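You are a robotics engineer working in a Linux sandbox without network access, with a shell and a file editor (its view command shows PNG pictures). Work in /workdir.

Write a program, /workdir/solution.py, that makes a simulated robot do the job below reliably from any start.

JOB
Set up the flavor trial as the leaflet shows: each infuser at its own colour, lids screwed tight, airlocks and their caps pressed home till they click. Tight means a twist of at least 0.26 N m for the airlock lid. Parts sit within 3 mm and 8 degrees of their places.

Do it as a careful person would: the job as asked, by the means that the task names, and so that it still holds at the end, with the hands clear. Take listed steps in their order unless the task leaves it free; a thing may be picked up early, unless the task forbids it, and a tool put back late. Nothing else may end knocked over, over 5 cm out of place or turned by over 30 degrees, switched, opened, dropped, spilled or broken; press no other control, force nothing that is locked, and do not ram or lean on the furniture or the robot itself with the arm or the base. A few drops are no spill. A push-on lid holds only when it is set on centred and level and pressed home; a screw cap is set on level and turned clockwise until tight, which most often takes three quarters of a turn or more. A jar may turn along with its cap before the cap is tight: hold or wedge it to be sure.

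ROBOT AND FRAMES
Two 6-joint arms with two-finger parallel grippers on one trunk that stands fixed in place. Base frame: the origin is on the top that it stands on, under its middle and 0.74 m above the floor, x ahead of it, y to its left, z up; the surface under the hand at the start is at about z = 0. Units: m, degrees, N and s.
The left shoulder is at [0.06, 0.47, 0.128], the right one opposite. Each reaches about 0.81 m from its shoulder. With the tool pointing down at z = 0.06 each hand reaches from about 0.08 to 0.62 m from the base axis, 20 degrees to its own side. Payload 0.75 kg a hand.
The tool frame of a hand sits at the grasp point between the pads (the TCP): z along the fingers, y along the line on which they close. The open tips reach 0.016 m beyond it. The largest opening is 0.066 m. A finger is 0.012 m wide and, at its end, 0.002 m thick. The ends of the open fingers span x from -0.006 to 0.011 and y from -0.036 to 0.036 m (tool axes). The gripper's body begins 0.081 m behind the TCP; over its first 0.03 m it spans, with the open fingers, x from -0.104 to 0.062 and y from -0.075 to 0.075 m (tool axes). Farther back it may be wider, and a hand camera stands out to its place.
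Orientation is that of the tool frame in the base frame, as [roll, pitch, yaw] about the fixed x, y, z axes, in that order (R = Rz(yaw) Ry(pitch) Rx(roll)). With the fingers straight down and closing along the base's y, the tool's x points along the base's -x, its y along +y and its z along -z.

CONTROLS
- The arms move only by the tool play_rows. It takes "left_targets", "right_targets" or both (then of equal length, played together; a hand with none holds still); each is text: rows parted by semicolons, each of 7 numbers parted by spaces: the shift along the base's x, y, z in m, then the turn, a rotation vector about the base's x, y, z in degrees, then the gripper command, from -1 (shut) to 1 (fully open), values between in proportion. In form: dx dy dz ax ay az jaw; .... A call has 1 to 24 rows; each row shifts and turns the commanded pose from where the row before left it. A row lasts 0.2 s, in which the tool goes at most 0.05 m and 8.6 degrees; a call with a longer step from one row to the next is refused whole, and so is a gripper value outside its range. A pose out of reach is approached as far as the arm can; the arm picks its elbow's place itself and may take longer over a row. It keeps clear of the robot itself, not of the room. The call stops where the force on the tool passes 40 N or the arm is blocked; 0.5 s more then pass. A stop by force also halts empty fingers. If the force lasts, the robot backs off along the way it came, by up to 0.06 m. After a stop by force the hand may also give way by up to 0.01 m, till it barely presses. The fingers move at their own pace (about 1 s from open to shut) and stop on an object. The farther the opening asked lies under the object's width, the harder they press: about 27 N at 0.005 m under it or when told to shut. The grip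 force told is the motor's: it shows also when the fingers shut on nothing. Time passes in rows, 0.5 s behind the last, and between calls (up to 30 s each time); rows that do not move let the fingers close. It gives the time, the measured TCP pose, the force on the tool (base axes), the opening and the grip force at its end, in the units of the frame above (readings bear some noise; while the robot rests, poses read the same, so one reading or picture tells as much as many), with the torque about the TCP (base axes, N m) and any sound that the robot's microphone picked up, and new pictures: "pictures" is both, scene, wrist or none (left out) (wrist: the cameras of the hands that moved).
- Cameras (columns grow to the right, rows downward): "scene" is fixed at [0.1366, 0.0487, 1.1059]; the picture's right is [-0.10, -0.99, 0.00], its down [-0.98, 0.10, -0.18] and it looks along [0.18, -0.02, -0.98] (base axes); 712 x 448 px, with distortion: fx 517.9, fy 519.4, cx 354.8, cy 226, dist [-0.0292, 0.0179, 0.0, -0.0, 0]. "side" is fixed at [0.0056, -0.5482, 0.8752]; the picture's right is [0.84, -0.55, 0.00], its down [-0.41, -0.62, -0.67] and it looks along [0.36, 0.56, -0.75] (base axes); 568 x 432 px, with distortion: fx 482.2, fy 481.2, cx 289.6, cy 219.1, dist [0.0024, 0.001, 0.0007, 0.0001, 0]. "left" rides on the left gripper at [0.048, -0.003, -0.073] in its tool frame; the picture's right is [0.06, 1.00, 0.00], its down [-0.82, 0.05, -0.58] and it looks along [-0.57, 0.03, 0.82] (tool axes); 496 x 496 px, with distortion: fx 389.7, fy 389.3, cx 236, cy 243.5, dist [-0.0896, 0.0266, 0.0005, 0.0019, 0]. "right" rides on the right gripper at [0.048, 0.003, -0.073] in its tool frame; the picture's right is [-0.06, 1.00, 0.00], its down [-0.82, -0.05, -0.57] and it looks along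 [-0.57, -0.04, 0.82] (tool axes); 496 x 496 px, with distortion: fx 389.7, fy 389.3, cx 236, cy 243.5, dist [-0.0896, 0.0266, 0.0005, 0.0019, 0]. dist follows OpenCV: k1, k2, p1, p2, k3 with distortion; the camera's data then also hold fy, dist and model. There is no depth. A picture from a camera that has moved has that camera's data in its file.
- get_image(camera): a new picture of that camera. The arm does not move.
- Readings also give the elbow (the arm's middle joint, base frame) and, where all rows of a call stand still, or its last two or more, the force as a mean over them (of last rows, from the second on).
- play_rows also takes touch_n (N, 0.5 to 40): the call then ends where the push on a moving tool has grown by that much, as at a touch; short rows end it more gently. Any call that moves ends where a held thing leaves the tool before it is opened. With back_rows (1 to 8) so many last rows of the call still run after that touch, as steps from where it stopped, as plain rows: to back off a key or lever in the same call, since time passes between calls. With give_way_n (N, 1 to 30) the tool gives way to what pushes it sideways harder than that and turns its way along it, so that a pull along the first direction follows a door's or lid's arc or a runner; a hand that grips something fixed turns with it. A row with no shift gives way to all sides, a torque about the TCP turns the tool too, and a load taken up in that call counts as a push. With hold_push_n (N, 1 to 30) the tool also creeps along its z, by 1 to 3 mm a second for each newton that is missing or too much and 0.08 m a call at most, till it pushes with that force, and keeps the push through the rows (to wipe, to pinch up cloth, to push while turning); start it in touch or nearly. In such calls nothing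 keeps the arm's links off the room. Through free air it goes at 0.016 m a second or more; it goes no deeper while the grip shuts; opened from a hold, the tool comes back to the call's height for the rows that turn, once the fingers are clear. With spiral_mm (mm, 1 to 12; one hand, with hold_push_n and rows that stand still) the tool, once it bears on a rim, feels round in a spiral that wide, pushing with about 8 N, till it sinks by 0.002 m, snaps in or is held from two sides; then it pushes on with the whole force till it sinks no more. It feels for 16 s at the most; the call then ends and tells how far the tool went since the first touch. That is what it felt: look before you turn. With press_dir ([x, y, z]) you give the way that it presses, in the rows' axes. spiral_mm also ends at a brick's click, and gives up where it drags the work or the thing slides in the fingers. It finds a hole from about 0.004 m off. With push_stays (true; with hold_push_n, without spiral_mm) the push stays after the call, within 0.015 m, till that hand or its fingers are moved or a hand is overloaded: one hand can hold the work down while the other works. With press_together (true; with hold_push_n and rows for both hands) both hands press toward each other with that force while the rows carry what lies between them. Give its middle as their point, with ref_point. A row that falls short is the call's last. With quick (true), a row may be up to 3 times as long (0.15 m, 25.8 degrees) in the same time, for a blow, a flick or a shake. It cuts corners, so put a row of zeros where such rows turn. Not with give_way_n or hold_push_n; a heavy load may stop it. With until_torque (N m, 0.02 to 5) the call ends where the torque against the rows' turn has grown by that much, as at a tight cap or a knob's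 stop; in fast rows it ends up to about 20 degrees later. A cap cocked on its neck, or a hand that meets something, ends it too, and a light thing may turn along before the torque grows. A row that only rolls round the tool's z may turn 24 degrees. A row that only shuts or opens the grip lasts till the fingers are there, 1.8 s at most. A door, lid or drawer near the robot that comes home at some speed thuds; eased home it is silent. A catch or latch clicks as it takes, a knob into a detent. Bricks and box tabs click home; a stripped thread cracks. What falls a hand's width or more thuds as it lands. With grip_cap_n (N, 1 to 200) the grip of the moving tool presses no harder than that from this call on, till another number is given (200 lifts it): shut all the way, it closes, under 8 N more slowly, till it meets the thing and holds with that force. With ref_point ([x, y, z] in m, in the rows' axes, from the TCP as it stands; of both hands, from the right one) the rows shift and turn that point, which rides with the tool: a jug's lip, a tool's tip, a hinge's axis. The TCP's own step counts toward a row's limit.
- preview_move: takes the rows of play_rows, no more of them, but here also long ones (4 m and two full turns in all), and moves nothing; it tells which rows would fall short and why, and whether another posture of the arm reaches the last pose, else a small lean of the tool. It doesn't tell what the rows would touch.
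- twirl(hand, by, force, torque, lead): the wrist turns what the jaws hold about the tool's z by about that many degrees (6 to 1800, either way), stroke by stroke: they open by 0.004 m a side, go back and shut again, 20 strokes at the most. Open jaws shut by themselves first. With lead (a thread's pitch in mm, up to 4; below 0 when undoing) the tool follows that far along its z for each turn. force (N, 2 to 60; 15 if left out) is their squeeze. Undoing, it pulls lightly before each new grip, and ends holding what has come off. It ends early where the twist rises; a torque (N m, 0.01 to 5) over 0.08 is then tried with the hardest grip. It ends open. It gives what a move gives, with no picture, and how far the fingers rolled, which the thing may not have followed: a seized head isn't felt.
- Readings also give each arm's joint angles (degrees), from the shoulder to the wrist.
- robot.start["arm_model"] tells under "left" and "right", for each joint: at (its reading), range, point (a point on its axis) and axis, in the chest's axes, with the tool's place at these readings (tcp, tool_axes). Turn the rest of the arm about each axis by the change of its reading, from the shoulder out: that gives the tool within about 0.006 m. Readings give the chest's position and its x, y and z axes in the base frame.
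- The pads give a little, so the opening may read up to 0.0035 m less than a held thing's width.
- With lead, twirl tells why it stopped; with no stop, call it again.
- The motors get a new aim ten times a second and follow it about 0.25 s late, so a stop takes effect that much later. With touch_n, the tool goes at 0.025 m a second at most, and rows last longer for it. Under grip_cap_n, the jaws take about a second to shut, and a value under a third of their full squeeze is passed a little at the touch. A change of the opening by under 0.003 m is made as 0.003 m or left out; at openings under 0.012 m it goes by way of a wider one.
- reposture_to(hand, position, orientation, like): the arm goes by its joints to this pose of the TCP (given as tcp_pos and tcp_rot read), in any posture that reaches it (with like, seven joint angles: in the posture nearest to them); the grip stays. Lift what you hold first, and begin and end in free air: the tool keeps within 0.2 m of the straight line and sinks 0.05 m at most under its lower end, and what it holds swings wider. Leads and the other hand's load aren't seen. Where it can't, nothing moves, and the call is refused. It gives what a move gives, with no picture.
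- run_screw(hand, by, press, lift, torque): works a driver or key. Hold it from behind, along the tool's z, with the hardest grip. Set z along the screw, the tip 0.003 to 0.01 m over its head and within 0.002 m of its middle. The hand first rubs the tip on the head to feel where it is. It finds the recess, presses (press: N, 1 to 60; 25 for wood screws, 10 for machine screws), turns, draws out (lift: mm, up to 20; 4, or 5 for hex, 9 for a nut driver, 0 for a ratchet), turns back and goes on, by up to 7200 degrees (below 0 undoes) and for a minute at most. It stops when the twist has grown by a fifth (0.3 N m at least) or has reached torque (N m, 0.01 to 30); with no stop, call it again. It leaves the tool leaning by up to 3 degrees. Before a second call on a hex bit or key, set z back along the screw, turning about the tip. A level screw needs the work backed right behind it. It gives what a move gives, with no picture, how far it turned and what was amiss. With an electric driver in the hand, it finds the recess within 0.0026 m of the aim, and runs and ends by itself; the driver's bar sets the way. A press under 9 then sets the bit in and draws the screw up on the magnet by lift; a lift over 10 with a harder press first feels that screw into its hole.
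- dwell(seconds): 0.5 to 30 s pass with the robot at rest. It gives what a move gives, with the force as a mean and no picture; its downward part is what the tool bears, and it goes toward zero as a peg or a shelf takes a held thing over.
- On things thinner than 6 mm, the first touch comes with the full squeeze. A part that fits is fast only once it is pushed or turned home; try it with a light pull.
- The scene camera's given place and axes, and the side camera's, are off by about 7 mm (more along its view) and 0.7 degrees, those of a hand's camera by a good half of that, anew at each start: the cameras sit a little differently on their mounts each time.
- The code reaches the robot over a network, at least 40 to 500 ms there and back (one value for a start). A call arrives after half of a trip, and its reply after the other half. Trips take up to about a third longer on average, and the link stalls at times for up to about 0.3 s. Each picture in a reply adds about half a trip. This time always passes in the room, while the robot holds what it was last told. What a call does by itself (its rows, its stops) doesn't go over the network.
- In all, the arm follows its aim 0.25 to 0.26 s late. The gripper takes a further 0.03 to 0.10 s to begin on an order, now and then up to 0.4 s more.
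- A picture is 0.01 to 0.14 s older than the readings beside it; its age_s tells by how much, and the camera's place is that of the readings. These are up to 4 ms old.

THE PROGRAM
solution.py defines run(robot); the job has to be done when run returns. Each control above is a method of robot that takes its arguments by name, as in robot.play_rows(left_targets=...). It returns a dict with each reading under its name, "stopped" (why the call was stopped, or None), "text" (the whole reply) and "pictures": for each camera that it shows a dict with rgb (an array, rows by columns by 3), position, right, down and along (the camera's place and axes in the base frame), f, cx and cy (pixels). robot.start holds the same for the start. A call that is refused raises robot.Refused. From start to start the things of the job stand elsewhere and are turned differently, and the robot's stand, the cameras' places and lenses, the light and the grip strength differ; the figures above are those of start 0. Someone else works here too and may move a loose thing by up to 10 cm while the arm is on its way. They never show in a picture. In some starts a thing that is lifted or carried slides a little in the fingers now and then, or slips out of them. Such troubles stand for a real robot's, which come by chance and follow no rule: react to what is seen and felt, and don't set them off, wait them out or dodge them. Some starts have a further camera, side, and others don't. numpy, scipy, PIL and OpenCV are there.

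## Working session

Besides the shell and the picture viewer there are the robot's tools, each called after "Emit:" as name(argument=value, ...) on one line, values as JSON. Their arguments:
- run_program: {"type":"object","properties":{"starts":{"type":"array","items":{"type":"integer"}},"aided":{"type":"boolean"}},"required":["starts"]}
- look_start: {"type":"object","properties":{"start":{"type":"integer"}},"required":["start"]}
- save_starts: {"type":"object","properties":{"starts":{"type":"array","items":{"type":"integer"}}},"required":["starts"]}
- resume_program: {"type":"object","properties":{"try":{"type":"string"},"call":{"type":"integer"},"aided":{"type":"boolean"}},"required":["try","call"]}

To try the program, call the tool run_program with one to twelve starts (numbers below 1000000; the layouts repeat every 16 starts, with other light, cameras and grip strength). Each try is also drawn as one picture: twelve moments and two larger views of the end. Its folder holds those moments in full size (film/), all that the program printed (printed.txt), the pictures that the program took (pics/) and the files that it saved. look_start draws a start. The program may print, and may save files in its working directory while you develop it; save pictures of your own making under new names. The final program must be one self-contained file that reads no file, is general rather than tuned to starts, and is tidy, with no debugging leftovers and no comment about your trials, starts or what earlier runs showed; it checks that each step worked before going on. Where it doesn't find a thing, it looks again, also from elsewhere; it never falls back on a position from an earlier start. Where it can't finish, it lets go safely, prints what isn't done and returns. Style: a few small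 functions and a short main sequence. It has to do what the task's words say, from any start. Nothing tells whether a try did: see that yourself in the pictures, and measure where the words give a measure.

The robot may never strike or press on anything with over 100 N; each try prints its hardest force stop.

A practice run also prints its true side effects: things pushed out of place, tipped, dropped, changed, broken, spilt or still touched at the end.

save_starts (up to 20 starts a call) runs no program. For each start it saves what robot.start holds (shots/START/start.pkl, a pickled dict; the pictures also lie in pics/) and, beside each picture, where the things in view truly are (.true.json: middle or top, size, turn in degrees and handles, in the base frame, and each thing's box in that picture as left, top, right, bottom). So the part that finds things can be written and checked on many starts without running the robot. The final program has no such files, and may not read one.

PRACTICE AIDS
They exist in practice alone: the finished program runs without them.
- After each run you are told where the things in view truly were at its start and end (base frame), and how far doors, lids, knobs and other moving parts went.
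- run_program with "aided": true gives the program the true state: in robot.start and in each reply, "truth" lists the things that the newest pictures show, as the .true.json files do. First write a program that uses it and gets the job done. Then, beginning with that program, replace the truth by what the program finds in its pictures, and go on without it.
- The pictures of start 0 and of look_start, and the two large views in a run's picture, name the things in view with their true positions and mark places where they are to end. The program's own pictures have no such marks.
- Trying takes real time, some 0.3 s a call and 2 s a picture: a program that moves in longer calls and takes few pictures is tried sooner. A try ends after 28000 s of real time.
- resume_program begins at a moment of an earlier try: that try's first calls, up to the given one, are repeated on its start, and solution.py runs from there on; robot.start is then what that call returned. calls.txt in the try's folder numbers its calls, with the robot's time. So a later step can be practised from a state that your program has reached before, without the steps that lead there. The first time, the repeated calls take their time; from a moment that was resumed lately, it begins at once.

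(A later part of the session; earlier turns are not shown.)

```bash
cd /workdir && cat src/33_bench.py src/35_calib.py src/45_plan.py
```

```text
# ---------------------------------------------------------------- the bench

class Bench:
    """What is known of the table: the things of the job, and all else that the arms must keep clear of."""

    def __init__(self, robot):
        self.robot, self.arms = robot, [Arm(robot, "left"), Arm(robot, "right")]
        self.holder, self.rack, self.thermometer = Thing(HOLDER, "edges"), Thing(RACK, "brown"), Thing(THERMOMETER, "white")
        looks = {LID: ["white"] * 3, INFUSER: FLAVOURS, CAP: ["red"] * 3, BODY: ["white"] * 3, BELL: ["blue"] * 3, JAR: ["thin line"] * 3}
        self.parts = [Thing(kind, look) for kind in looks for look in looks[kind]] + [self.thermometer]
        self.camera_error, self.clutter, self.bare, self.tags, self.tried = np.eye(4), None, None, None, []

    def things(self):
        held = [arm.held for arm in self.arms]
        return [thing for thing in [self.holder, self.rack, *self.parts] if thing.pose is not None and thing not in held]

    def stack(self, slot):
        return [part for part in self.parts if part.slot == slot and slot is not None]

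    def place(self, kind, slot):
        return shift(*apply(self.holder.pose, [*SLOTS[slot], kind.seat]))

    def foresee(self, kind):
        """The bench as it will be when the parts of a kind are due."""
        later, earlier = copy(self), ORDER[:ORDER.index(kind)]
        later.parts = [part for part in self.parts if part.kind not in earlier]
        later.parts += [Thing(each, "", self.place(each, slot), slot) for each in earlier for slot in range(WELL)]
        return later

    def overview(self):
        """The picture of the fixed camera, with the arms out of the way."""
        for arm in self.arms:
            self.park(arm)
        view = View(self.robot.get_image(camera="scene")["pictures"]["scene"])
        view.pose = self.camera_error @ view.pose
        return view

    def survey(self):
        """Finds the holder, the rack and the loose parts with the fixed camera."""
        view = whole = self.overview()
        seen = from_above(view, 0)[1]
        for block in (self.holder, self.rack):
            if block.pose is None:
                block.pose = fit(view, block.kind.edges, spot(view, block)[1], spread(4, 4, 0.1, 0.01, 0.01, 2)).pose
            self.tags = self.tags or read_tags(view, block.pose)
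            view = view.without([block], 3)
        for part in self.parts:
            if part.kind in FOOTPRINTS:
                part.likeness, part.pose = spot(view, part)
                view = view.without([part], 2)
        self.bare = whole.without([part for part in self.parts if part.pose is not None])
        clutter = clutter_in(from_above(view, 0)[0], ~seen)
        inward, outward = (cv2.distanceTransform(np.uint8(area), cv2.DIST_L2, 5) for area in (clutter & seen, 1 - clutter))
        self.clutter = CELL * (inward - outward)

    def lookouts(self):
        """Pictures to search in, with what is known blanked out, each with an earlier one to compare it with, if there is one."""
        view = self.overview()
        yield view.without([part for part in self.things() if part in self.parts], 3), self.bare
        yield view.without(self.things(), 3), None
        for x, y in product((0.25, 0.45), (0, 0.27, -0.27)):
            yield self.glance(np.array([x, y, 0])).without(self.things(), 3), None

    def search(self, part):
        """Finds a part that has gone missing, whichever way up it is."""
        for view, before in self.lookouts():
            tried = [old.middle()[:2, 3] for old in self.tried if old.kind is part.kind]
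            doubt = (self.clutter >= 0) + sum(0.5 * (norm(TABLE[..., :2] - at) < 0.025) for at in tried)
            spots = [spot(view, part, fallen, before, doubt) for fallen in {part.kind not in FOOTPRINTS, True}]
            for likeness, pose in sorted(spots, key=lambda found: -found[0]):
                if likeness > 0.25:
                    self.tried.append(replace(part, pose=pose))
                    if self.inspect(part, pose, tumbled=before is not None):
                        return
        self.tried.clear()
        raise Mishap(f"the {part.kind.name} is not found")

    def check_holder(self):
        """Finds the holder anew if it has been moved."""
        holder, seated, view = self.holder, [part for part in self.parts if part.slot is not None], self.overview()
        fits = [refit(view.without(seated), HOLDER, holder.pose, reach) for reach in (3, 12)] + [refit(view, HOLDER, spot(view, holder)[1], 4)]
        found = max(fits, key=lambda f: f.match)
        if found.match > HOLDER.least and (apart(found.pose, holder.pose) > 0.003 or angle_between(found.pose, holder.pose) > DEG):
            moved = on_table(found.pose) @ inv(holder.pose)
            for thing in (holder, *seated):
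                thing.pose = moved @ thing.pose

    def solids(self, ignore=()):
        """The obstacles as upright boxes with round corners: from the base frame to theirs, then half sizes and corner radius."""
        solids = [(thing.middle(), *thing.kind.half, thing.kind.height / 2, thing.kind.radius) for thing in self.things() if thing not in ignore]
        solids += [(shift(-0.01), 0, 0, 1.0, 0.035), (shift(), 0.04, 0.04, 0.03, 0.005)]
        if self.thermometer.pose is None and not any(arm.held is self.thermometer for arm in self.arms):
            solids.append((self.rack.pose, *RACK.half, 0.135, 0))
        return inv([s[0] for s in solids]), np.array([s[1:] for s in solids])

    def room(self, balls, solids, floor=0.0):
        """The least distance from any of the balls to an obstacle or the floor. An overlap counts more the deeper under a top it is."""
        (points, radii), (frames, sizes) = balls, solids
        beyond = abs(apply(frames, points)) - sizes[:, None, :3]
        gaps = box_distance(box_distance(beyond[..., 0], beyond[..., 1]) - sizes[:, None, 3], beyond[..., 2]) - radii
        gaps *= 1 + (gaps < 0) * np.maximum(-beyond[..., 2], 0) / 0.03
        inward = cv2.remap(self.clutter, np.float32((points[None, :, 1::-1] - TABLE[0, 0, 1::-1]) / CELL), None, cv2.INTER_LINEAR,
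                           borderMode=cv2.BORDER_REPLICATE)[0]
        z = points[:, 2]
        clutter = np.max([-inward, (z - 0.05 - 2 * inward) / np.sqrt(5), z - 0.3], 0)
        return min(gaps.min(), (np.minimum(clutter, z - floor) - radii).min())

    def park(self, arm):
        if not arm.parked:
            outward = -arm.sign * np.pi / 4
            up = arm.raised(arm.pose, 0.3)
            rest = shift(*arm.shoulder[:2]) @ spin(outward) @ shift(0.26, 0, 0.33) @ leaning(0)
            arm.play(arm.line(up) + arm.swing(arm.joints(rest), arm.joints(up)))
            arm.anchor()
            arm.parked = True

    def travel(self, arm, goal):
        """Brings the tool to a pose: up, across at the lowest level that keeps clear, and down."""
        self.park(self.arms[arm is self.arms[0]])
        load = None if arm.held is None else apply(inv(arm.grasp), arm.held.kind.outline())
        solids, above, ways = self.solids(), shift(z=0.015) @ goal, []
        for level in np.arange(0.04, 0.35, 0.025):
            up, over = arm.raised(arm.pose, level), arm.raised(above, level)
            across = arm.swing(arm.joints(over), arm.joints(up))
            room = min(self.room(arm.balls(arm.forward(q), arm.opening, load), solids) for q in [arm.joints(up), *across])
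            ways.append((room - 0.02 * level, arm.line(up) + across + arm.line(arm.raised(above, 0), start=over)))
            if room > 0.025:
                break
        arm.go(max(ways, key=lambda way: way[0])[1])
        arm.aim = arm.q
        arm.go(arm.line(goal))

    def glance(self, point, distance=0.33, along=UP):
        """A wide view of a point on the table, from the hand and the side that have it easiest, and best along a given line."""
        solids, options = self.solids(), []
        for arm, turn, farther in product(self.arms, DEG * np.array([0, -45, 45, -90, 90, 180]), (0, 0.07)):
            heading, far = bearing(point - arm.shoulder) + turn, distance + farther
            wanted = shift(*point[:2], 0.82 * far) @ spin(heading) @ shift(0.048 - 0.57 * far) @ leaning(0)
            pose = arm.raised(wanted, 0)
            cost = work_cost(self, arm, [pose], WIDEST, solids) + abs(turn) + 3 * abs(pose[:3, 1] @ along)
            options.append((cost + 50 * (apart(pose, wanted) + farther), arm, pose))
        _, arm, pose = min(options, key=lambda option: option[0])
        arm.opening = WIDEST
        self.travel(arm, pose)
        return arm.view()

    def find_thermometer(self):
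        """It stands in one end of the rack, unless it has fallen."""
        view = self.glance(self.rack.pose[:3, 3])
        self.refine(view, [self.rack])
        found = max((fit(view, THERMOMETER.edges, shift(*apply(self.rack.pose, [x, 0, 0.003])), spread(3, 3, 1.5, 1, 1, 0.1))
                     for x in (-0.0895, 0.0895)), key=lambda f: f.match)
        self.thermometer.pose = found.pose if found.match > 0.7 * THERMOMETER.least else None

    def refine(self, view, things):
        """Betters the poses of things that happen to be in plain sight."""
        for thing in things:
            if view.lay(thing.kind.edges((inv(thing.pose) @ view.pose)[:3, 3]), thing.pose)[2].mean() > 0.4:
                found = refit(view, thing.kind, thing.pose, 4, draws=1500)
                if found.match > thing.kind.least + 0.15 and found.seen > 0.4:
                    thing.pose = found.pose

    def inspect(self, part, pose, tumbled=False):
        """Finds out from above which way a part lies: if it has tumbled, also on or against other things. Tells whether it is there."""
        kind, part.pose = part.kind, pose
        at = shift(*part.middle()[:2, 3]) @ spin(bearing(pose[:3, 2]))
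        view = self.glance(at[:3, 3], 0.12 + 1.2 * max(kind.height, 2 * kind.radius), pose[:3, 2] * (kind.height < 2 * kind.radius))
        clear = view.without([other for other in self.parts if other is not part and other.pose is not None], 1)
        for tilts, fitter, reach in [(kind.tilts, refit, 10)] + [(range(0, 181, 30), fit_tipped, 12)] * tumbled:
            fits = [(shape, fitter(clear, shape, guess, reach)) for shape, guess in ways_to_lie(kind, at, tilts)]
            shape, best = max(fits, key=lambda pair: pair[1].evidence(kind.least))
            if (found := refit(view, shape, best.pose, 2)).match >= shape.least:
                break
        return self.accept(view, part, found, shape.least)

    def examine(self, view, part, reach, either_way=False):
        """Measures a loose part from close by. Tells whether it is there."""
        shape = CLOSE_UP.get(part.kind, part.kind)
        found = refit(view, shape, part.pose, reach)
        if found.match < shape.least and (tipped := fit_tipped(view, shape, part.pose)).match > shape.least + 0.1:
            found = tipped
        if either_way and not shape.glass:
            other = refit(view, shape, shape.turned_over(found.pose), reach)
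            found = other if other.evidence(0.7 * shape.least) > 1.1 * abs(found.evidence(0.7 * shape.least)) else found
        return self.accept(view, part, found, shape.least)

    def accept(self, view, part, found, least):
        """Takes a fit as the part's pose if it is good enough, and measures the neighbours too."""
        if found.match < least or found.seen < 0.4:
            part.slot = part.pose = None
            return False
        part.pose = found.pose
        loose = [thing for thing in self.things() if thing not in (part, self.holder) and thing.slot is None]
        self.refine(view.without([part]), [thing for thing in loose if apart(thing.middle(), part.middle()) < 0.09 + thing.kind.half[0]])
        return True


def box_distance(a, b):
    return np.hypot(np.maximum(a, 0), np.maximum(b, 0)) + np.minimum(np.maximum(a, b), 0)


def refit(view, kind, pose, reach, draws=4000):
    """Fits a thing that rests on something, within about reach mm of a pose."""
    if kind in (HOLDER, RACK):
        sigma = spread(reach, reach, 1.5, 0.1, 0.1, reach / 4)
    else:
        sigma = spread(reach, reach, 2, 0.3, 0.3, 0.01) if abs(pose[2, 2]) > 0.9 else spread(2, reach, reach, reach, 3, 0.01)
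    return fit(view, kind.edges, pose, sigma, UP * kind.height / 2, draws)


def fit_tipped(view, kind, pose, reach=4):
    """Fits a part that may be raised or propped up on one side."""
    return fit(view, kind.edges, shift(z=reach * MM) @ pose, spread(reach, reach, reach, 10, 10, 0.01), UP * kind.height / 2)


def ways_to_lie(kind, at, tilts):
    """The poses of a part at a place, at these tilts and all turns, each with the shape to look for."""
    for tilt in tilts:
        shape = FALLEN_JAR if kind is JAR and tilt % 180 else replace(kind, least=max(kind.least, 0.36))
        yield from ((shape, resting(kind, at @ spin(turn * DEG), tilt)) for turn in range(0, 360, 30 if tilt % 180 else 360))


# ---------------------------------------------------------------- calibration

# From the holder: ahead, toward the arm's own side, up; then heading and tilt in degrees.
CALIBRATION_VIEWS = [(-0.08, 0.3, 0.22, 50, 0), (-0.03, 0.17, 0.2, 85, 0), (-0.12, 0.1, 0.2, 0, 0), (-0.08, 0.05, 0.17, 50, 15),
                     (-0.02, 0.08, 0.2, 120, -5), (-0.13, 0, 0.17, 10, 10), (-0.2, 0.25, 0.2, 70, 0)]
OFFSET_SPREAD, MOUNT_SPREAD = DEG * np.array([1.2, 0.7, 0.6, 3.0, 1.3, 2.2]), spread(4.5, 4.5, 4.5, 0.35, 0.35, 0.35)


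@dataclass
class Sighting:
    """Where the camera of an arm was seen to be: against the holder at joint readings q, or (q None) against the fingers."""
    arm: Arm
    q: np.ndarray
    camera: np.ndarray
    weight: np.ndarray


def sighting(arm, q, view, found, doubt):
    camera = inv(found.pose) @ view.pose
    steps = np.array([twist_of(found.pivot @ camera @ motion(e) @ inv(found.pivot @ camera)) for e in 1e-5 * np.eye(6)]).T / 1e-5
    covariance = inv(steps.T @ found.information @ steps + np.eye(6)) + np.diag(doubt**2)
    return Sighting(arm, q, camera, np.linalg.cholesky(inv(covariance)).T)


def solve_calibration(arms, mounts, holder, sightings):
    """Sets the offsets and mounts of the arms that explain the sightings best, and gives the holder's pose."""
    def unpack(x):
        for arm, mount, (offset, seat) in zip(arms, mounts, x[3:].reshape(2, 2, 6)):
            arm.offset, arm.mount = offset * OFFSET_SPREAD, mount @ motion(seat * MOUNT_SPREAD)
        return holder @ shift(0.015 * x[0], 0.015 * x[1]) @ spin(2 * DEG * x[2])

    def misfit(x):
        to_holder, rows = inv(unpack(x)), [x]
        for s in sightings:
            camera = s.arm.mount if s.q is None else to_holder @ s.arm.forward(s.q + s.arm.offset) @ s.arm.mount
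            error = s.weight @ twist_of(inv(s.camera) @ camera)
            rows.append(error / (1 + error @ error / 25)**0.3)
        return np.concatenate(rows)

    return unpack(least_squares(misfit, np.zeros(27), max_nfev=20).x)


def calibrate(bench):
    """Shows each hand's camera its own fingers and the holder from many sides, to learn where the hand truly is."""
    arms, mounts, guess, sightings = bench.arms, [arm.mount for arm in bench.arms], bench.holder.pose, []

    def learn(arm, q, view, found, doubt):
        if found.match > 0.35 and found.seen > 0.3:
            sightings.append(sighting(arm, q, view, found, doubt))
            bench.holder.pose = solve_calibration(arms, mounts, guess, sightings)
            for each in arms:
                each.read(each.reply)
                each.aim = each.q

    for arm in arms:
        for k, (x, y, z, heading, tilt) in enumerate(CALIBRATION_VIEWS):
            bench.travel(arm, shift(guess[0, 3] + x, guess[1, 3] - arm.sign * y, z) @ leaning(arm.sign * heading * DEG, tilt * DEG))
            view = arm.view()
            if k == 0:
                bare = View(view.picture, arm.mount)
                learn(arm, None, bare, fit(bare, finger_edges, np.eye(4), MOUNT_SPREAD, arm.mount[:3, 3]), spread(0.3, 0.3, 0.5, 0.2, 0.2, 0.2))
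                view = arm.view(view.picture)
            sigma = spread(7, 7, 5, 2.5, 2.5, 2.5) if sum(s.arm is arm for s in sightings) < 3 else spread(5, 5, 4, 1.2, 1.2, 1.2)
            found = fit(view, HOLDER.edges, bench.holder.pose, sigma, (inv(bench.holder.pose) @ arm.pose @ shift(z=-0.15))[:3, 3])
            learn(arm, arm.q - arm.offset, view, found, spread(0.7, 0.7, 0.7, 0.12, 0.12, 0.12))
        if sum(s.arm is arm for s in sightings) < 4:
            raise Mishap(f"the {arm.name} hand's camera does not find the holder")
    bench.camera_error = shift(*(bench.holder.pose - guess)[:2, 3])


# ---------------------------------------------------------------- choosing how to take and put

STANDOFF = 0.055
TURNS = DEG * np.arange(0, 360, 10)
# How far the hand may lean from a part's axis (degrees), and what that costs.
STANDING_TILTS = {0: 0, -12: 0.2, 12: 0.4, -24: 1, 24: 1.5, -36: 3, 36: 3.5, 46: 6}
THERMOMETER_TILTS = {16: 0, 8: 0.5, 24: 1, 30: 6}    # these show both ends of its scale, and so how it has swivelled
LYING_TILTS = {-42: 0, -55: 1, -70: 3, 55: 4, 70: 6, -90: 6, 90: 7, -110: 8, 110: 8, -130: 9, 130: 9}
DETOUR, HOPELESS = 7.0, 80.0
PEEKS = MM * np.array(list(product(range(-130, 60, 10), range(0, 80, 10), (18, 30, 42))))


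@dataclass
class Move:
    cost: float
    part: Thing
    slot: int
    arm: Arm = None
    take: np.ndarray = None    # the tool's pose at the part
    opening: float = WIDEST
    direct: bool = False       # whether it goes straight to its slot, without a stop on the table


def grasp_of(kind, tilt, hold):
    """The tool's pose in the frame of a part that it holds."""
    return shift(z=hold) @ leaning(0, tilt * DEG) @ shift(-PAD, 0, -kind.depth)


def opening_for(kind, gap=0.008):
    return min(2 * (kind.radius + gap), WIDEST)


def peek_pose(kind, grasp):
    """A near pose of the tool, in the frame of the part when home, from which its camera sees past the part to its place, or None."""
    def pixels(points):
        p = apply(inv(usual @ CAMERA), points)
        return 50 + 83 * p[..., :2] / p[..., 2:]

    usual = grasp_of(kind, 6 * round(np.arctan2(grasp[0, 2], -grasp[2, 2]) / DEG / 6), kind.hold)
    sight = np.ones((100, 100), np.uint8)
    for shape in (kind.outline(), *apply(usual, finger_outlines(2 * kind.radius))):
        cv2.fillConvexPoly(sight, cv2.convexHull(pixels(shape).astype(np.int32)), 0)
    seen = sample(sight, pixels(ring(GOES_ON.get(kind, JAR).radius, 0)[::2, :3] - PEEKS[:, None])).mean(1)
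    best = np.argmin(norm(PEEKS) - 0.2 * seen)
    return shift(*PEEKS[best]) @ shift(z=kind.entry - kind.seat) @ grasp if seen[best] > 0.3 else None


def work_cost(bench, arm, poses, opening, solids, bound=np.inf, load=None):
    """What it costs to be at each of these poses, at the last one with a load: strain of the arm and want of room."""
    cost = max(arm.strain(pose) for pose in poses)
    if cost >= bound:
        return np.inf
    balls = [arm.balls(pose, opening) for pose in poses[:-1]] + [arm.balls(poses[-1], opening, load)]
    lowest = min(points[:, 2].min() for points, _ in balls)
    return cost + excess(-min(bench.room(each, solids, -0.009) for each in balls), -0.012, 0.004) + excess(-lowest, 0, 0.002)


def best_turn(bench, arm, poses_at, opening, solids, turns=TURNS, load=None):
    """The cheapest turn about a part's axis, and its cost. Staying as the hand is now has a small advantage."""
    best = np.inf, None
    for turn in turns:
        poses = poses_at(turn)
        change = min(angle_between(poses[0], arm.pose) / (8 * DEG), 1) * 0.8 + 0.2 * abs(arm.inverse(poses[0])[5]) / np.pi
        cost = change + work_cost(bench, arm, poses, opening, solids, best[0] - change, load)
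        best = (cost, turn) if cost < best[0] else best
    return best


def plan(bench, part, slot, direct=False):
    """The best way to take a part that is meant for a slot, or (slot None) for a better place on the table."""
    kind, moves = part.kind, [Move(HOPELESS, part, slot)]
    around_part, around_place = bench.solids([part, *bench.stack(part.slot)]), bench.solids([part, *bench.stack(slot)])
    standing, upside_down = part.pose[2, 2] > 0.9, part.pose[2, 2] < -0.9
    holds = [kind.hold] * (not upside_down) + [kind.height / 2] * (not standing and not direct)
    tilts = LYING_TILTS if not standing else THERMOMETER_TILTS if kind is THERMOMETER else STANDING_TILTS
    for hold, (tilt, awkward), arm in product(holds, tilts.items(), bench.arms):
        grasp, takes, awkward = grasp_of(kind, tilt, hold), [], awkward + 8 * (hold != kind.hold)
        if awkward > min(move.cost for move in moves):
            continue
        for opening, cramped in {opening_for(kind, 0.0045): 1.5, opening_for(kind): 0}.items():
            cost, turn = best_turn(bench, arm, lambda t: [part.pose @ spin(t) @ grasp @ shift(z=-z) for z in (0, STANDOFF / 2, STANDOFF)], opening, around_part)
            takes.append((cost + cramped + awkward, opening, turn))
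        cost, opening, turn = min(takes)
        if cost < np.inf:
            take = part.pose @ spin(turn) @ grasp
            if slot is not None and hold == kind.hold:
                moves.append(Move(cost + plan_put(bench, arm, kind, grasp, slot, around_place)[0], part, slot, arm, take, opening, True))
            if not direct and part.stops < 8 and not (standing and kind is THERMOMETER):
                moves.append(Move(cost - 0.7 * awkward + DETOUR + part.stops, part, slot, arm, take, opening))
    return min(moves, key=lambda move: move.cost)


def plan_put(bench, arm, kind, grasp, slot, solids):
    """The cost of bringing a held part to its slot, and the best turn about its axis for that (None if there is no way)."""
    tool, peek = shift(z=kind.release - kind.seat) @ grasp, peek_pose(kind, grasp)
    if peek is None:
        return np.inf, None
    poses = np.array([tool, tool @ shift(z=-STANDOFF), peek])
    place, load = bench.place(kind, slot), apply(inv(grasp), kind.outline())
    return best_turn(bench, arm, lambda t: place @ spin(t) @ poses, opening_for(kind), solids, load=load)


def plan_stop(bench, arm):
    """Where and how to put the held part down so that it is easy to take on to the holder: the part's pose."""
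    part, kind, solids = arm.held, arm.held.kind, bench.solids()
    spots = np.array([(x, y, 0.02) for x in np.arange(0.1, 0.52, 0.02) for y in np.arange(-0.24, 0.25, 0.02)])
    rooms = np.array([min(bench.room((p[None], np.zeros(1)), solids, -1), 0.075) - 0.1 * abs(p[1]) for p in spots])
    options = []
    for _ in range(4):
        at = spots[rooms.argmax()]
        rooms[norm(spots - at) < 0.06] = -1
        for tilt, heading in [(0, 0)] * (0 in kind.tilts) + [(90, heading) for heading in TURNS[::3]]:
            rest = resting(kind, shift(*at[:2]) @ spin(heading), tilt)
            cost, turn = best_turn(bench, arm, lambda t: [rest @ spin(t) @ arm.grasp @ shift(z=-z) for z in (0, STANDOFF)],
                                   opening_for(kind), solids, TURNS[::18] if tilt else TURNS)
            if cost < min([40, *(option[0] for option in options)]):
                onward = plan(bench.foresee(kind), Thing(kind, part.look, rest), WELL if kind is THERMOMETER else 1, direct=True)
                options.append((cost + min(onward.cost, 40) + 5 * (tilt > min(kind.tilts)), rest @ spin(turn)))
    if not options:
        raise Mishap(f"there is no room to put the {kind.name} down")
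    return min(options, key=lambda option: option[0])[1]


def next_move(bench, kind):
    """Pairs the loose parts of a kind with their slots, and gives the easiest of these moves."""
    loose = sorted((part for part in bench.parts if part.kind is kind and part.slot is None), key=lambda part: part.middle()[1, 3])
    free = [slot for slot in ([WELL] if kind is THERMOMETER else range(WELL)) if all(part.kind is not kind for part in bench.stack(slot))]
    slots = [bench.tags.index(part.look) for part in loose] if kind is INFUSER else sorted(free, key=lambda slot: bench.place(kind, slot)[1, 3])
    return min((plan(bench, part, slot) for part, slot in zip(loose, slots)), key=lambda move: move.cost - (move.slot == 1))
```

```bash
cd /workdir && cat src/50_skills.py src/90_main.py
```

```text
# ---------------------------------------------------------------- taking and putting

def pick_up(bench, move):
    """Looks at the part from close by till the plan holds, closes on it and checks the grip. Gives the final plan."""
    part, kind = move.part, move.part.kind
    for replans in (2, 1, 0):
        if (arm := move.arm) is None:
            part.slot = part.pose = None
            raise Mishap(f"the {kind.name} is out of reach")
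        arm.opening, seen = move.opening, part.middle()
        bench.travel(arm, move.take @ shift(z=-STANDOFF))
        if not bench.examine(arm.view(), part, 8):
            raise Mishap(f"the {kind.name} is not where it was")
        if replans:
            move, seen = plan(bench, part, move.slot), part.middle()
        if move.arm is arm and apart(arm.pose, move.take @ shift(z=-STANDOFF)) < 0.015 and angle_between(arm.pose, move.take) < 12 * DEG:
            break
    arm.opening, short = move.opening, shift(z=kind.hold + kind.depth - kind.height - 0.02)
    line_up(arm, move.take @ short, 1.2 * MM)
    if not bench.examine(arm.view(), part, 3, either_way=True) or angle_between(part.pose, seen) > 12 * DEG:
        raise Mishap(f"the {kind.name} does not lie as it seemed")
    take = shift(*(part.middle() - seen)[:3, 3]) @ move.take
    if apart(take, move.take) > 0.003:
        line_up(arm, take @ short, 1.2 * MM)
    reach_in(arm, take)
    arm.grip(0)
    arm.held, arm.grasp, part.slot = part, squared(inv(part.pose) @ arm.pose), None
    check_grip(arm)
    return move


def line_up(arm, pose, within=0.7 * MM):
    """Brings the tool exactly to a pose close by."""
    arm.aim = arm.q
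    arm.go(arm.line(shift(z=0.006) @ pose))
    arm.settle(pose, within)


def reach_in(arm, pose):
    """Brings the open fingers round a part."""
    arm.go(arm.line(pose, 0.01))
    if 0.003 < (inv(arm.pose) @ pose)[2, 3] < 0.008:
        arm.aim = arm.q
        arm.go(arm.line(pose, 0.01))
    if (inv(arm.pose) @ pose)[2, 3] > 0.004:
        arm.blocked()


def untwisted(grasp):
    """The same grasp with the round part turned about its axis so that the fingers close along its y."""
    return spin(np.pi / 2 - bearing(grasp[:3, 1])) @ grasp


def squared(grasp):
    """The grasp that the pads make of it: they bring the part to their middle, with its axis across their line."""
    grasp = untwisted(grasp)
    return shift(grasp[0, 3], 0, grasp[2, 3]) @ pitch(np.arctan2(grasp[0, 2], grasp[2, 2]))


def holding(arm):
    return 1.4 * arm.held.kind.radius < arm.width < 2 * arm.held.kind.radius + 0.002


def check_grip(arm):
    if not holding(arm):
        raise Slip(f"the {arm.held.kind.name} is not between the fingers as it should be")


def see_held(arm, view):
    """Measures how the part lies in the fingers. Tells whether it is seen there."""
    def within(slide, swivel):
        return fit(view, kind.edges, arm.pose @ inv(grasp), spread(slide, 0.7, slide, 0.7, swivel, 0.01), apply(grasp, [PAD, 0, kind.depth]))

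    part, kind, grasp = arm.held, IN_HAND.get(arm.held.kind, arm.held.kind), squared(arm.grasp)
    check_grip(arm)
    found = within(2, 7 if part.kind is BODY else 3)
    if (found.match < kind.least or kind in (JAR, THERMOMETER)) and (slid := within(6, 9)).match > found.match + 0.06:
        found = slid
    seen = found.match > kind.least * (0.6 if kind.glass else 1)
    if seen:
        part.pose, arm.grasp = found.pose, untwisted(inv(found.pose) @ arm.pose)
    return seen


def see_place(bench, view, kind, slot):
    """Measures where a part of this kind has to go: its pose when it is home, or None if that place is not seen."""
    seated = [part for part in bench.parts if part.slot is not None]
    at = np.array([*SLOTS[slot], HOLDER.height])
    found = fit(view.without(seated), HOLDER.edges, bench.holder.pose, spread(3, 3, 1.5, 0.2, 0.2, 0.7), at)
    place = shift(*apply(found.pose, [*SLOTS[slot], kind.seat]))
    if found.match < HOLDER.least or found.seen < 0.05:
        place = bench.place(kind, slot)
        if kind not in GOES_ON:
            return None
    else:
        bench.holder.pose = on_table(found.pose)
    if kind not in GOES_ON:
        return place
    base = next(part for part in bench.stack(slot) if part.kind is GOES_ON[kind])
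    found = see_in_stack(view, base.kind, shift(z=base.kind.seat - kind.seat) @ place, 0.8)
    if found is None:
        return None
    base.pose = found.pose
    return shift(z=kind.seat - kind.entry) @ shift(*apply(found.pose, [0, 0, kind.entry - base.kind.seat]))


def see_in_stack(view, kind, pose, rise):
    """Fits a part of a stack, which may have rocked in its pocket. Gives None if it is not there."""
    shape = IN_STACK.get(kind, kind)
    found = fit(view, shape.edges, pose, spread(1.5, 1.5, rise, 1.5, 1.5, 0.01), UP * (0.03 - kind.seat))
    if kind is BODY and fit(view, CUP.edges, found.pose, spread(0.3, 0.3, 1.2, 0.5, 0.5, 0.01), draws=300).match < CUP.least:
        return None
    return found if found.match > shape.least and found.seen > 0.2 else None


def put_in(bench, arm, slot):
    """Lines the held part up with its place by sight, lowers it into it and lets go."""
    part, kind = arm.held, arm.held.kind
    turn = plan_put(bench, arm, kind, squared(arm.grasp), slot, bench.solids(bench.stack(slot)))[1]
    if turn is None:
        raise Mishap(f"the {kind.name}'s place is out of reach")
    bench.travel(arm, bench.place(kind, slot) @ spin(turn) @ peek_pose(kind, arm.grasp))
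    view = arm.view()
    if not see_held(arm, view):
        raise Mishap(f"the {kind.name} is not seen in the fingers")
    seat = see_place(bench, view.without([part], 5), kind, slot)
    if seat is None:
        arm.blocked(f"the {kind.name}'s place is not seen")
    with suppress(Slip):
        feel_in(arm, seat @ spin(turn))
    part.slot, part.pose = slot, seat
    let_go(arm)
    check_seat(arm.view(), part)
    part.done = arm.clicked or kind not in FASTENINGS


def feel_in(arm, seat):
    """Lowers the held part till it is seen to be in. Where it meets a rim, it hops on along a spiral."""
    kind, first = arm.held.kind, arm.grasp
    for k in range(18):
        if angle_between(arm.grasp, first) > 20 * DEG:
            break
        aside, inside = (0.0005 + 0.009 * kind.hold) * k**0.6, kind.inside + 0.15 * MM * k
        grasp, seated = arm.grasp, seat @ shift(aside * np.cos(2.4 * k), aside * np.sin(2.4 * k)) @ arm.grasp
        lower(arm, seated, kind)
        if see_held(arm, arm.view()) and apply(inv(seat) @ arm.held.pose, ring(2 * kind.radius, kind.seat)[:, :3])[:, 2].max() < inside:
            return
        arm.aim, arm.grasp = arm.q, grasp
        arm.go(arm.line(shift(z=kind.entry + 0.009 - kind.seat) @ seated))
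        see_held(arm, arm.view())
    arm.blocked(f"the {kind.name} does not go in")


def lower(arm, seated, kind):
    """Takes the held part down through the entry of its place in short steps, till it is there or rests on something."""
    def at(height):
        return shift(z=height - kind.seat) @ seated

    arm.clicked, height, free_lag = False, kind.entry + 0.005, np.inf
    line_up(arm, at(height))
    while True:
        lag = (arm.pose - at(height))[2, 3]
        free_lag = np.clip(lag, 0, free_lag)
        if height + lag < kind.release + 0.001 or lag > free_lag + 0.004:
            return
        height -= 0.0035
        arm.go(arm.line(at(height), 0.003))


def let_go(arm):
    """Eases off, opens and draws back along the fingers."""
    part, arm.held = arm.held, None
    arm.relax()
    arm.grip(opening_for(part.kind))
    if part.kind is LID and part.slot is not None:
        come_off_lid(arm)
    arm.go(arm.line(arm.pose @ shift(z=-STANDOFF)))


def come_off_lid(arm):
    """A lid may cling to one of the open pads and would be lifted with it. Sliding the fingers down a little frees it."""
    aside = 0
    for _ in range(4):
        arm.go(arm.line(shift(z=-0.003) @ arm.forward(arm.aim) @ shift(y=aside / 2)))
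        found = fit(arm.view(), LID.edges, shift(z=0.003) @ arm.pose @ inv(squared(arm.grasp)), spread(2, 2.5, 3, 2, 2, 0.01))
        aside = apply(inv(arm.pose) @ found.pose, UP * LID.hold)[1]
        if abs(aside) < 0.0033:
            break


def check_seat(view, part):
    """Makes sure that a part is in its place and stands straight there."""
    kind, seat = part.kind, part.pose
    found = see_in_stack(view, kind, *((shift(z=0.003) @ seat, 3) if kind is LID else (seat, 1.2)))
    tipped = fit_tipped(view, CLOSE_UP.get(kind, kind), seat)
    if tipped.match > 0.15 + (found.match if found else kind.least) and (askew(tipped.pose) or not found):
        found = tipped
    if found is None:
        part.slot = part.pose = None
        raise Mishap(f"the {kind.name} did not stay in its place")
    part.pose = found.pose
    if askew(part.pose):
        raise Mishap(f"the {kind.name} sits askew")


def set_down(bench, arm):
    """Puts the held part on the table."""
    part, rest = arm.held, plan_stop(bench, arm)
    bench.travel(arm, shift(z=0.025) @ rest @ arm.grasp)
    see_held(arm, arm.view())
    line_up(arm, shift(z=0.01) @ rest @ arm.grasp, 0.002)
    arm.go(arm.line(shift(z=-0.001) @ rest @ arm.grasp, 0.004))
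    part.pose, part.stops = rest, part.stops + 1
    let_go(arm)


def carry(bench, move):
    move = pick_up(bench, move)
    if move.direct:
        put_in(bench, move.arm, move.slot)
    else:
        set_down(bench, move.arm)


# ---------------------------------------------------------------- screwing and pressing

TIGHT = 0.3    # N m beyond the friction of wrist and thread; the job asks for 0.26


def stand_over(bench, part, grasps, opening, roll=None):
    """Brings a hand over a part of a stack and looks at it. Gives the arm, the easiest grasp and the part's pose, taken as upright."""
    solids, place, options = bench.solids(bench.stack(part.slot)), bench.place(part.kind, part.slot), []
    for arm, grasp in product(bench.arms, grasps):
        cost, turn = best_turn(bench, arm, lambda t: [place @ spin(t) @ grasp], opening, solids)
        if turn is not None:
            options.append((cost + 10 * arm.span(place @ spin(turn) @ grasp) + 100 * (1 + grasp[2, 2]), turn, arm, grasp))
    if not options:
        raise Mishap(f"the {part.kind.name} is out of reach")
    _, turn, arm, grasp = min(options, key=lambda option: option[0])
    if roll is not None:
        turn += arm.sign * arm.inverse(place @ spin(turn) @ grasp)[5] - roll
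    arm.opening = max(opening, 0.05)
    bench.travel(arm, arm.raised(place @ spin(turn) @ grasp, place[2, 3] + part.kind.height + 0.04))
    part.pose = place
    check_seat(arm.view(), part)
    return arm, grasp, shift(*apply(part.pose, UP * grasp[2, 3])) @ shift(z=-grasp[2, 3]) @ spin(turn)


def screw_down(bench, lid):
    """Runs the lid down its thread in long strokes. To tighten it, the jar is leant till it wedges in its pocket."""
    running = []
    for finishing in (False, False, True, False, True):
        arm, grasp, pose = stand_over(bench, lid, [shift(z=0.018) @ leaning(0)], WIDEST, -155 * DEG)
        line_up(arm, shift(z=0.02) @ pose @ grasp, 1.2 * MM)
        reach_in(arm, pose @ grasp)
        arm.grip(0, 200 if finishing else 20)
        arm.held, arm.grasp = lid, grasp
        check_grip(arm)
        if finishing:
            lid.done = tighten(arm, pose, bench.holder.pose[:3, 1], np.median(running[:5])) > TIGHT
        else:
            running += [twist(arm, pose, 61 * DEG) for _ in range(5)]
        let_go(arm)
        if lid.done:
            return
    raise Mishap("the lid does not get tight")


def tighten(arm, centre, axis, friction):
    """Leans the stack about an axis, step by step, while turning its lid, and sets it upright again. Gives the largest twist."""
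    most = 0
    for lean in np.arange(4.5, 9.1, 0.75) * DEG:
        most = max(most, twist(arm, centre, 7 * DEG, lean * axis) - friction)
        if most > 1.3 * TIGHT:
            break
    twist(arm, centre, 7 * DEG)
    return most


def twist(arm, centre, angle, lean=np.zeros(3)):
    """Turns the held lid clockwise, bearing on it lightly, with its stack leant by a rotation vector. Gives the wrist's torque."""
    upright = shift(*centre[:2, 3], arm.pose[2, 3]) @ leaning(bearing(-arm.forward(arm.aim)[:3, 0]) - angle)
    q = arm.inverse(motion(np.r_[0, 0, 0, lean], np.r_[centre[:2, 3], 0.02]) @ upright) + arm.leaning_on(5 * -UP)
    arm.go([np.r_[q[:5], roll] for roll in np.linspace(arm.aim[5], q[5], int(angle / (6.5 * DEG)) + 2)[1:]])
    return -arm.pose[:3, 2] @ arm.reply[arm.name + "_moment"]


def press_home(bench, part):
    """Presses straight down, harder and harder, till the part snaps in. A body is pressed on the tube in its mouth."""
    opening, sunk = (0.0, 0.006) if part.kind is BODY else (0.012, 0)
    tips = [shift(z=part.kind.height - sunk) @ leaning(0, tilt * DEG) @ shift(-PAD, 0, -0.015) for tilt in (0, -8, 8)]
    arm, grasp, pose = stand_over(bench, part, tips, opening)
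    arm.grip(opening)
    arm.clicked = False
    line_up(arm, shift(z=sunk + 0.005) @ pose @ grasp)
    arm.go(arm.line(shift(z=0.001) @ pose @ grasp, 0.004))
    for force in range(8, 50, 5):
        rise = (arm.pose - pose @ grasp)[2, 3]
        if rise < -0.006 or arm.play([arm.inverse(shift(z=rise) @ pose @ grasp) + arm.leaning_on(force * -UP)] * 2) or arm.clicked:
            break
    part.done = arm.clicked
    arm.relax()
    arm.go(arm.line(shift(z=sunk + 0.02) @ arm.pose))
    if not part.done:
        raise Mishap(f"the {part.kind.name} did not click")


FASTENINGS = {LID: screw_down, BODY: press_home, CAP: press_home}


# ---------------------------------------------------------------- the job

def prepare(bench):
    """Learns where the things and the hands are."""
    bench.survey()
    calibrate(bench)
    bench.rack.pose = None
    bench.survey()


def locate(bench, part):
    """Has a closer look at a part where the fixed camera leaves a doubt."""
    if part.kind is THERMOMETER:
        bench.find_thermometer()
    elif part.pose is not None and (part.kind is BODY or part.likeness < 0.55):
        bench.inspect(part, part.pose)
    if part.pose is None:
        bench.search(part)


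def clear_away(bench, part):
    """Moves a part aside if it would be hard to get at once the stacks have grown beside it."""
    if part.pose is None:
        bench.search(part)
    later = plan(bench.foresee(part.kind), part, 1).cost
    if later > 12 and later > (move := plan(bench, part, None)).cost + 1:
        carry(bench, move)


def advance(bench, kind):
    """Does the next thing that is left to do for the parts of a kind."""
    parts = [part for part in bench.parts if part.kind is kind and not part.done]
    for part in parts:
        if part.slot is not None:
            return carry(bench, plan(bench, part, part.slot)) if askew(part.pose) else FASTENINGS[kind](bench, part)
        if part.pose is None:
            locate(bench, part)
    if parts:
        carry(bench, next_move(bench, kind))


def free_hands(bench):
    """Puts down what the hands hold after a mishap, and draws them back. The thermometer hardly stands, so its hole is tried first."""
    for arm in bench.arms:
        part = arm.held
        if part and part.slot is None and holding(arm):
            if part.kind is THERMOMETER and part.stops < 2:
                part.stops += 1
                put_in(bench, arm, WELL)
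            else:
                set_down(bench, arm)
        elif part:
            if part.slot is None:
                part.pose = None
            let_go(arm)
        elif not arm.parked:
            arm.relax()
            arm.play(arm.line(arm.pose @ shift(z=-0.03)))


def persist(step, bench, *details):
    """Does a step, again and again till it works. Gives up when too much has gone wrong."""
    for attempt in range(8):
        try:
            if attempt:
                free_hands(bench)
                bench.check_holder()
            return step(bench, *details)
        except (Mishap, bench.robot.Refused) as mishap:
            print("Trying again:", mishap)
    raise Mishap("too much went wrong")


def run(robot):
    bench = Bench(robot)
    try:
        persist(prepare, bench)
        for part in bench.parts[::-1]:
            persist(locate, bench, part)
        for part in bench.parts:
            if part.kind in (LID, BODY, BELL, CAP):
                persist(clear_away, bench, part)
        for kind in ORDER:
            while not all(part.done for part in bench.parts if part.kind is kind):
                persist(advance, bench, kind)
        print("The flavor trial is set up.")
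    except Mishap:
        with suppress(Mishap, robot.Refused):
            free_hands(bench)
        print("Not done:", ", ".join(part.kind.name for part in bench.parts if not part.done))
    for arm in bench.arms:
        bench.park(arm)
```

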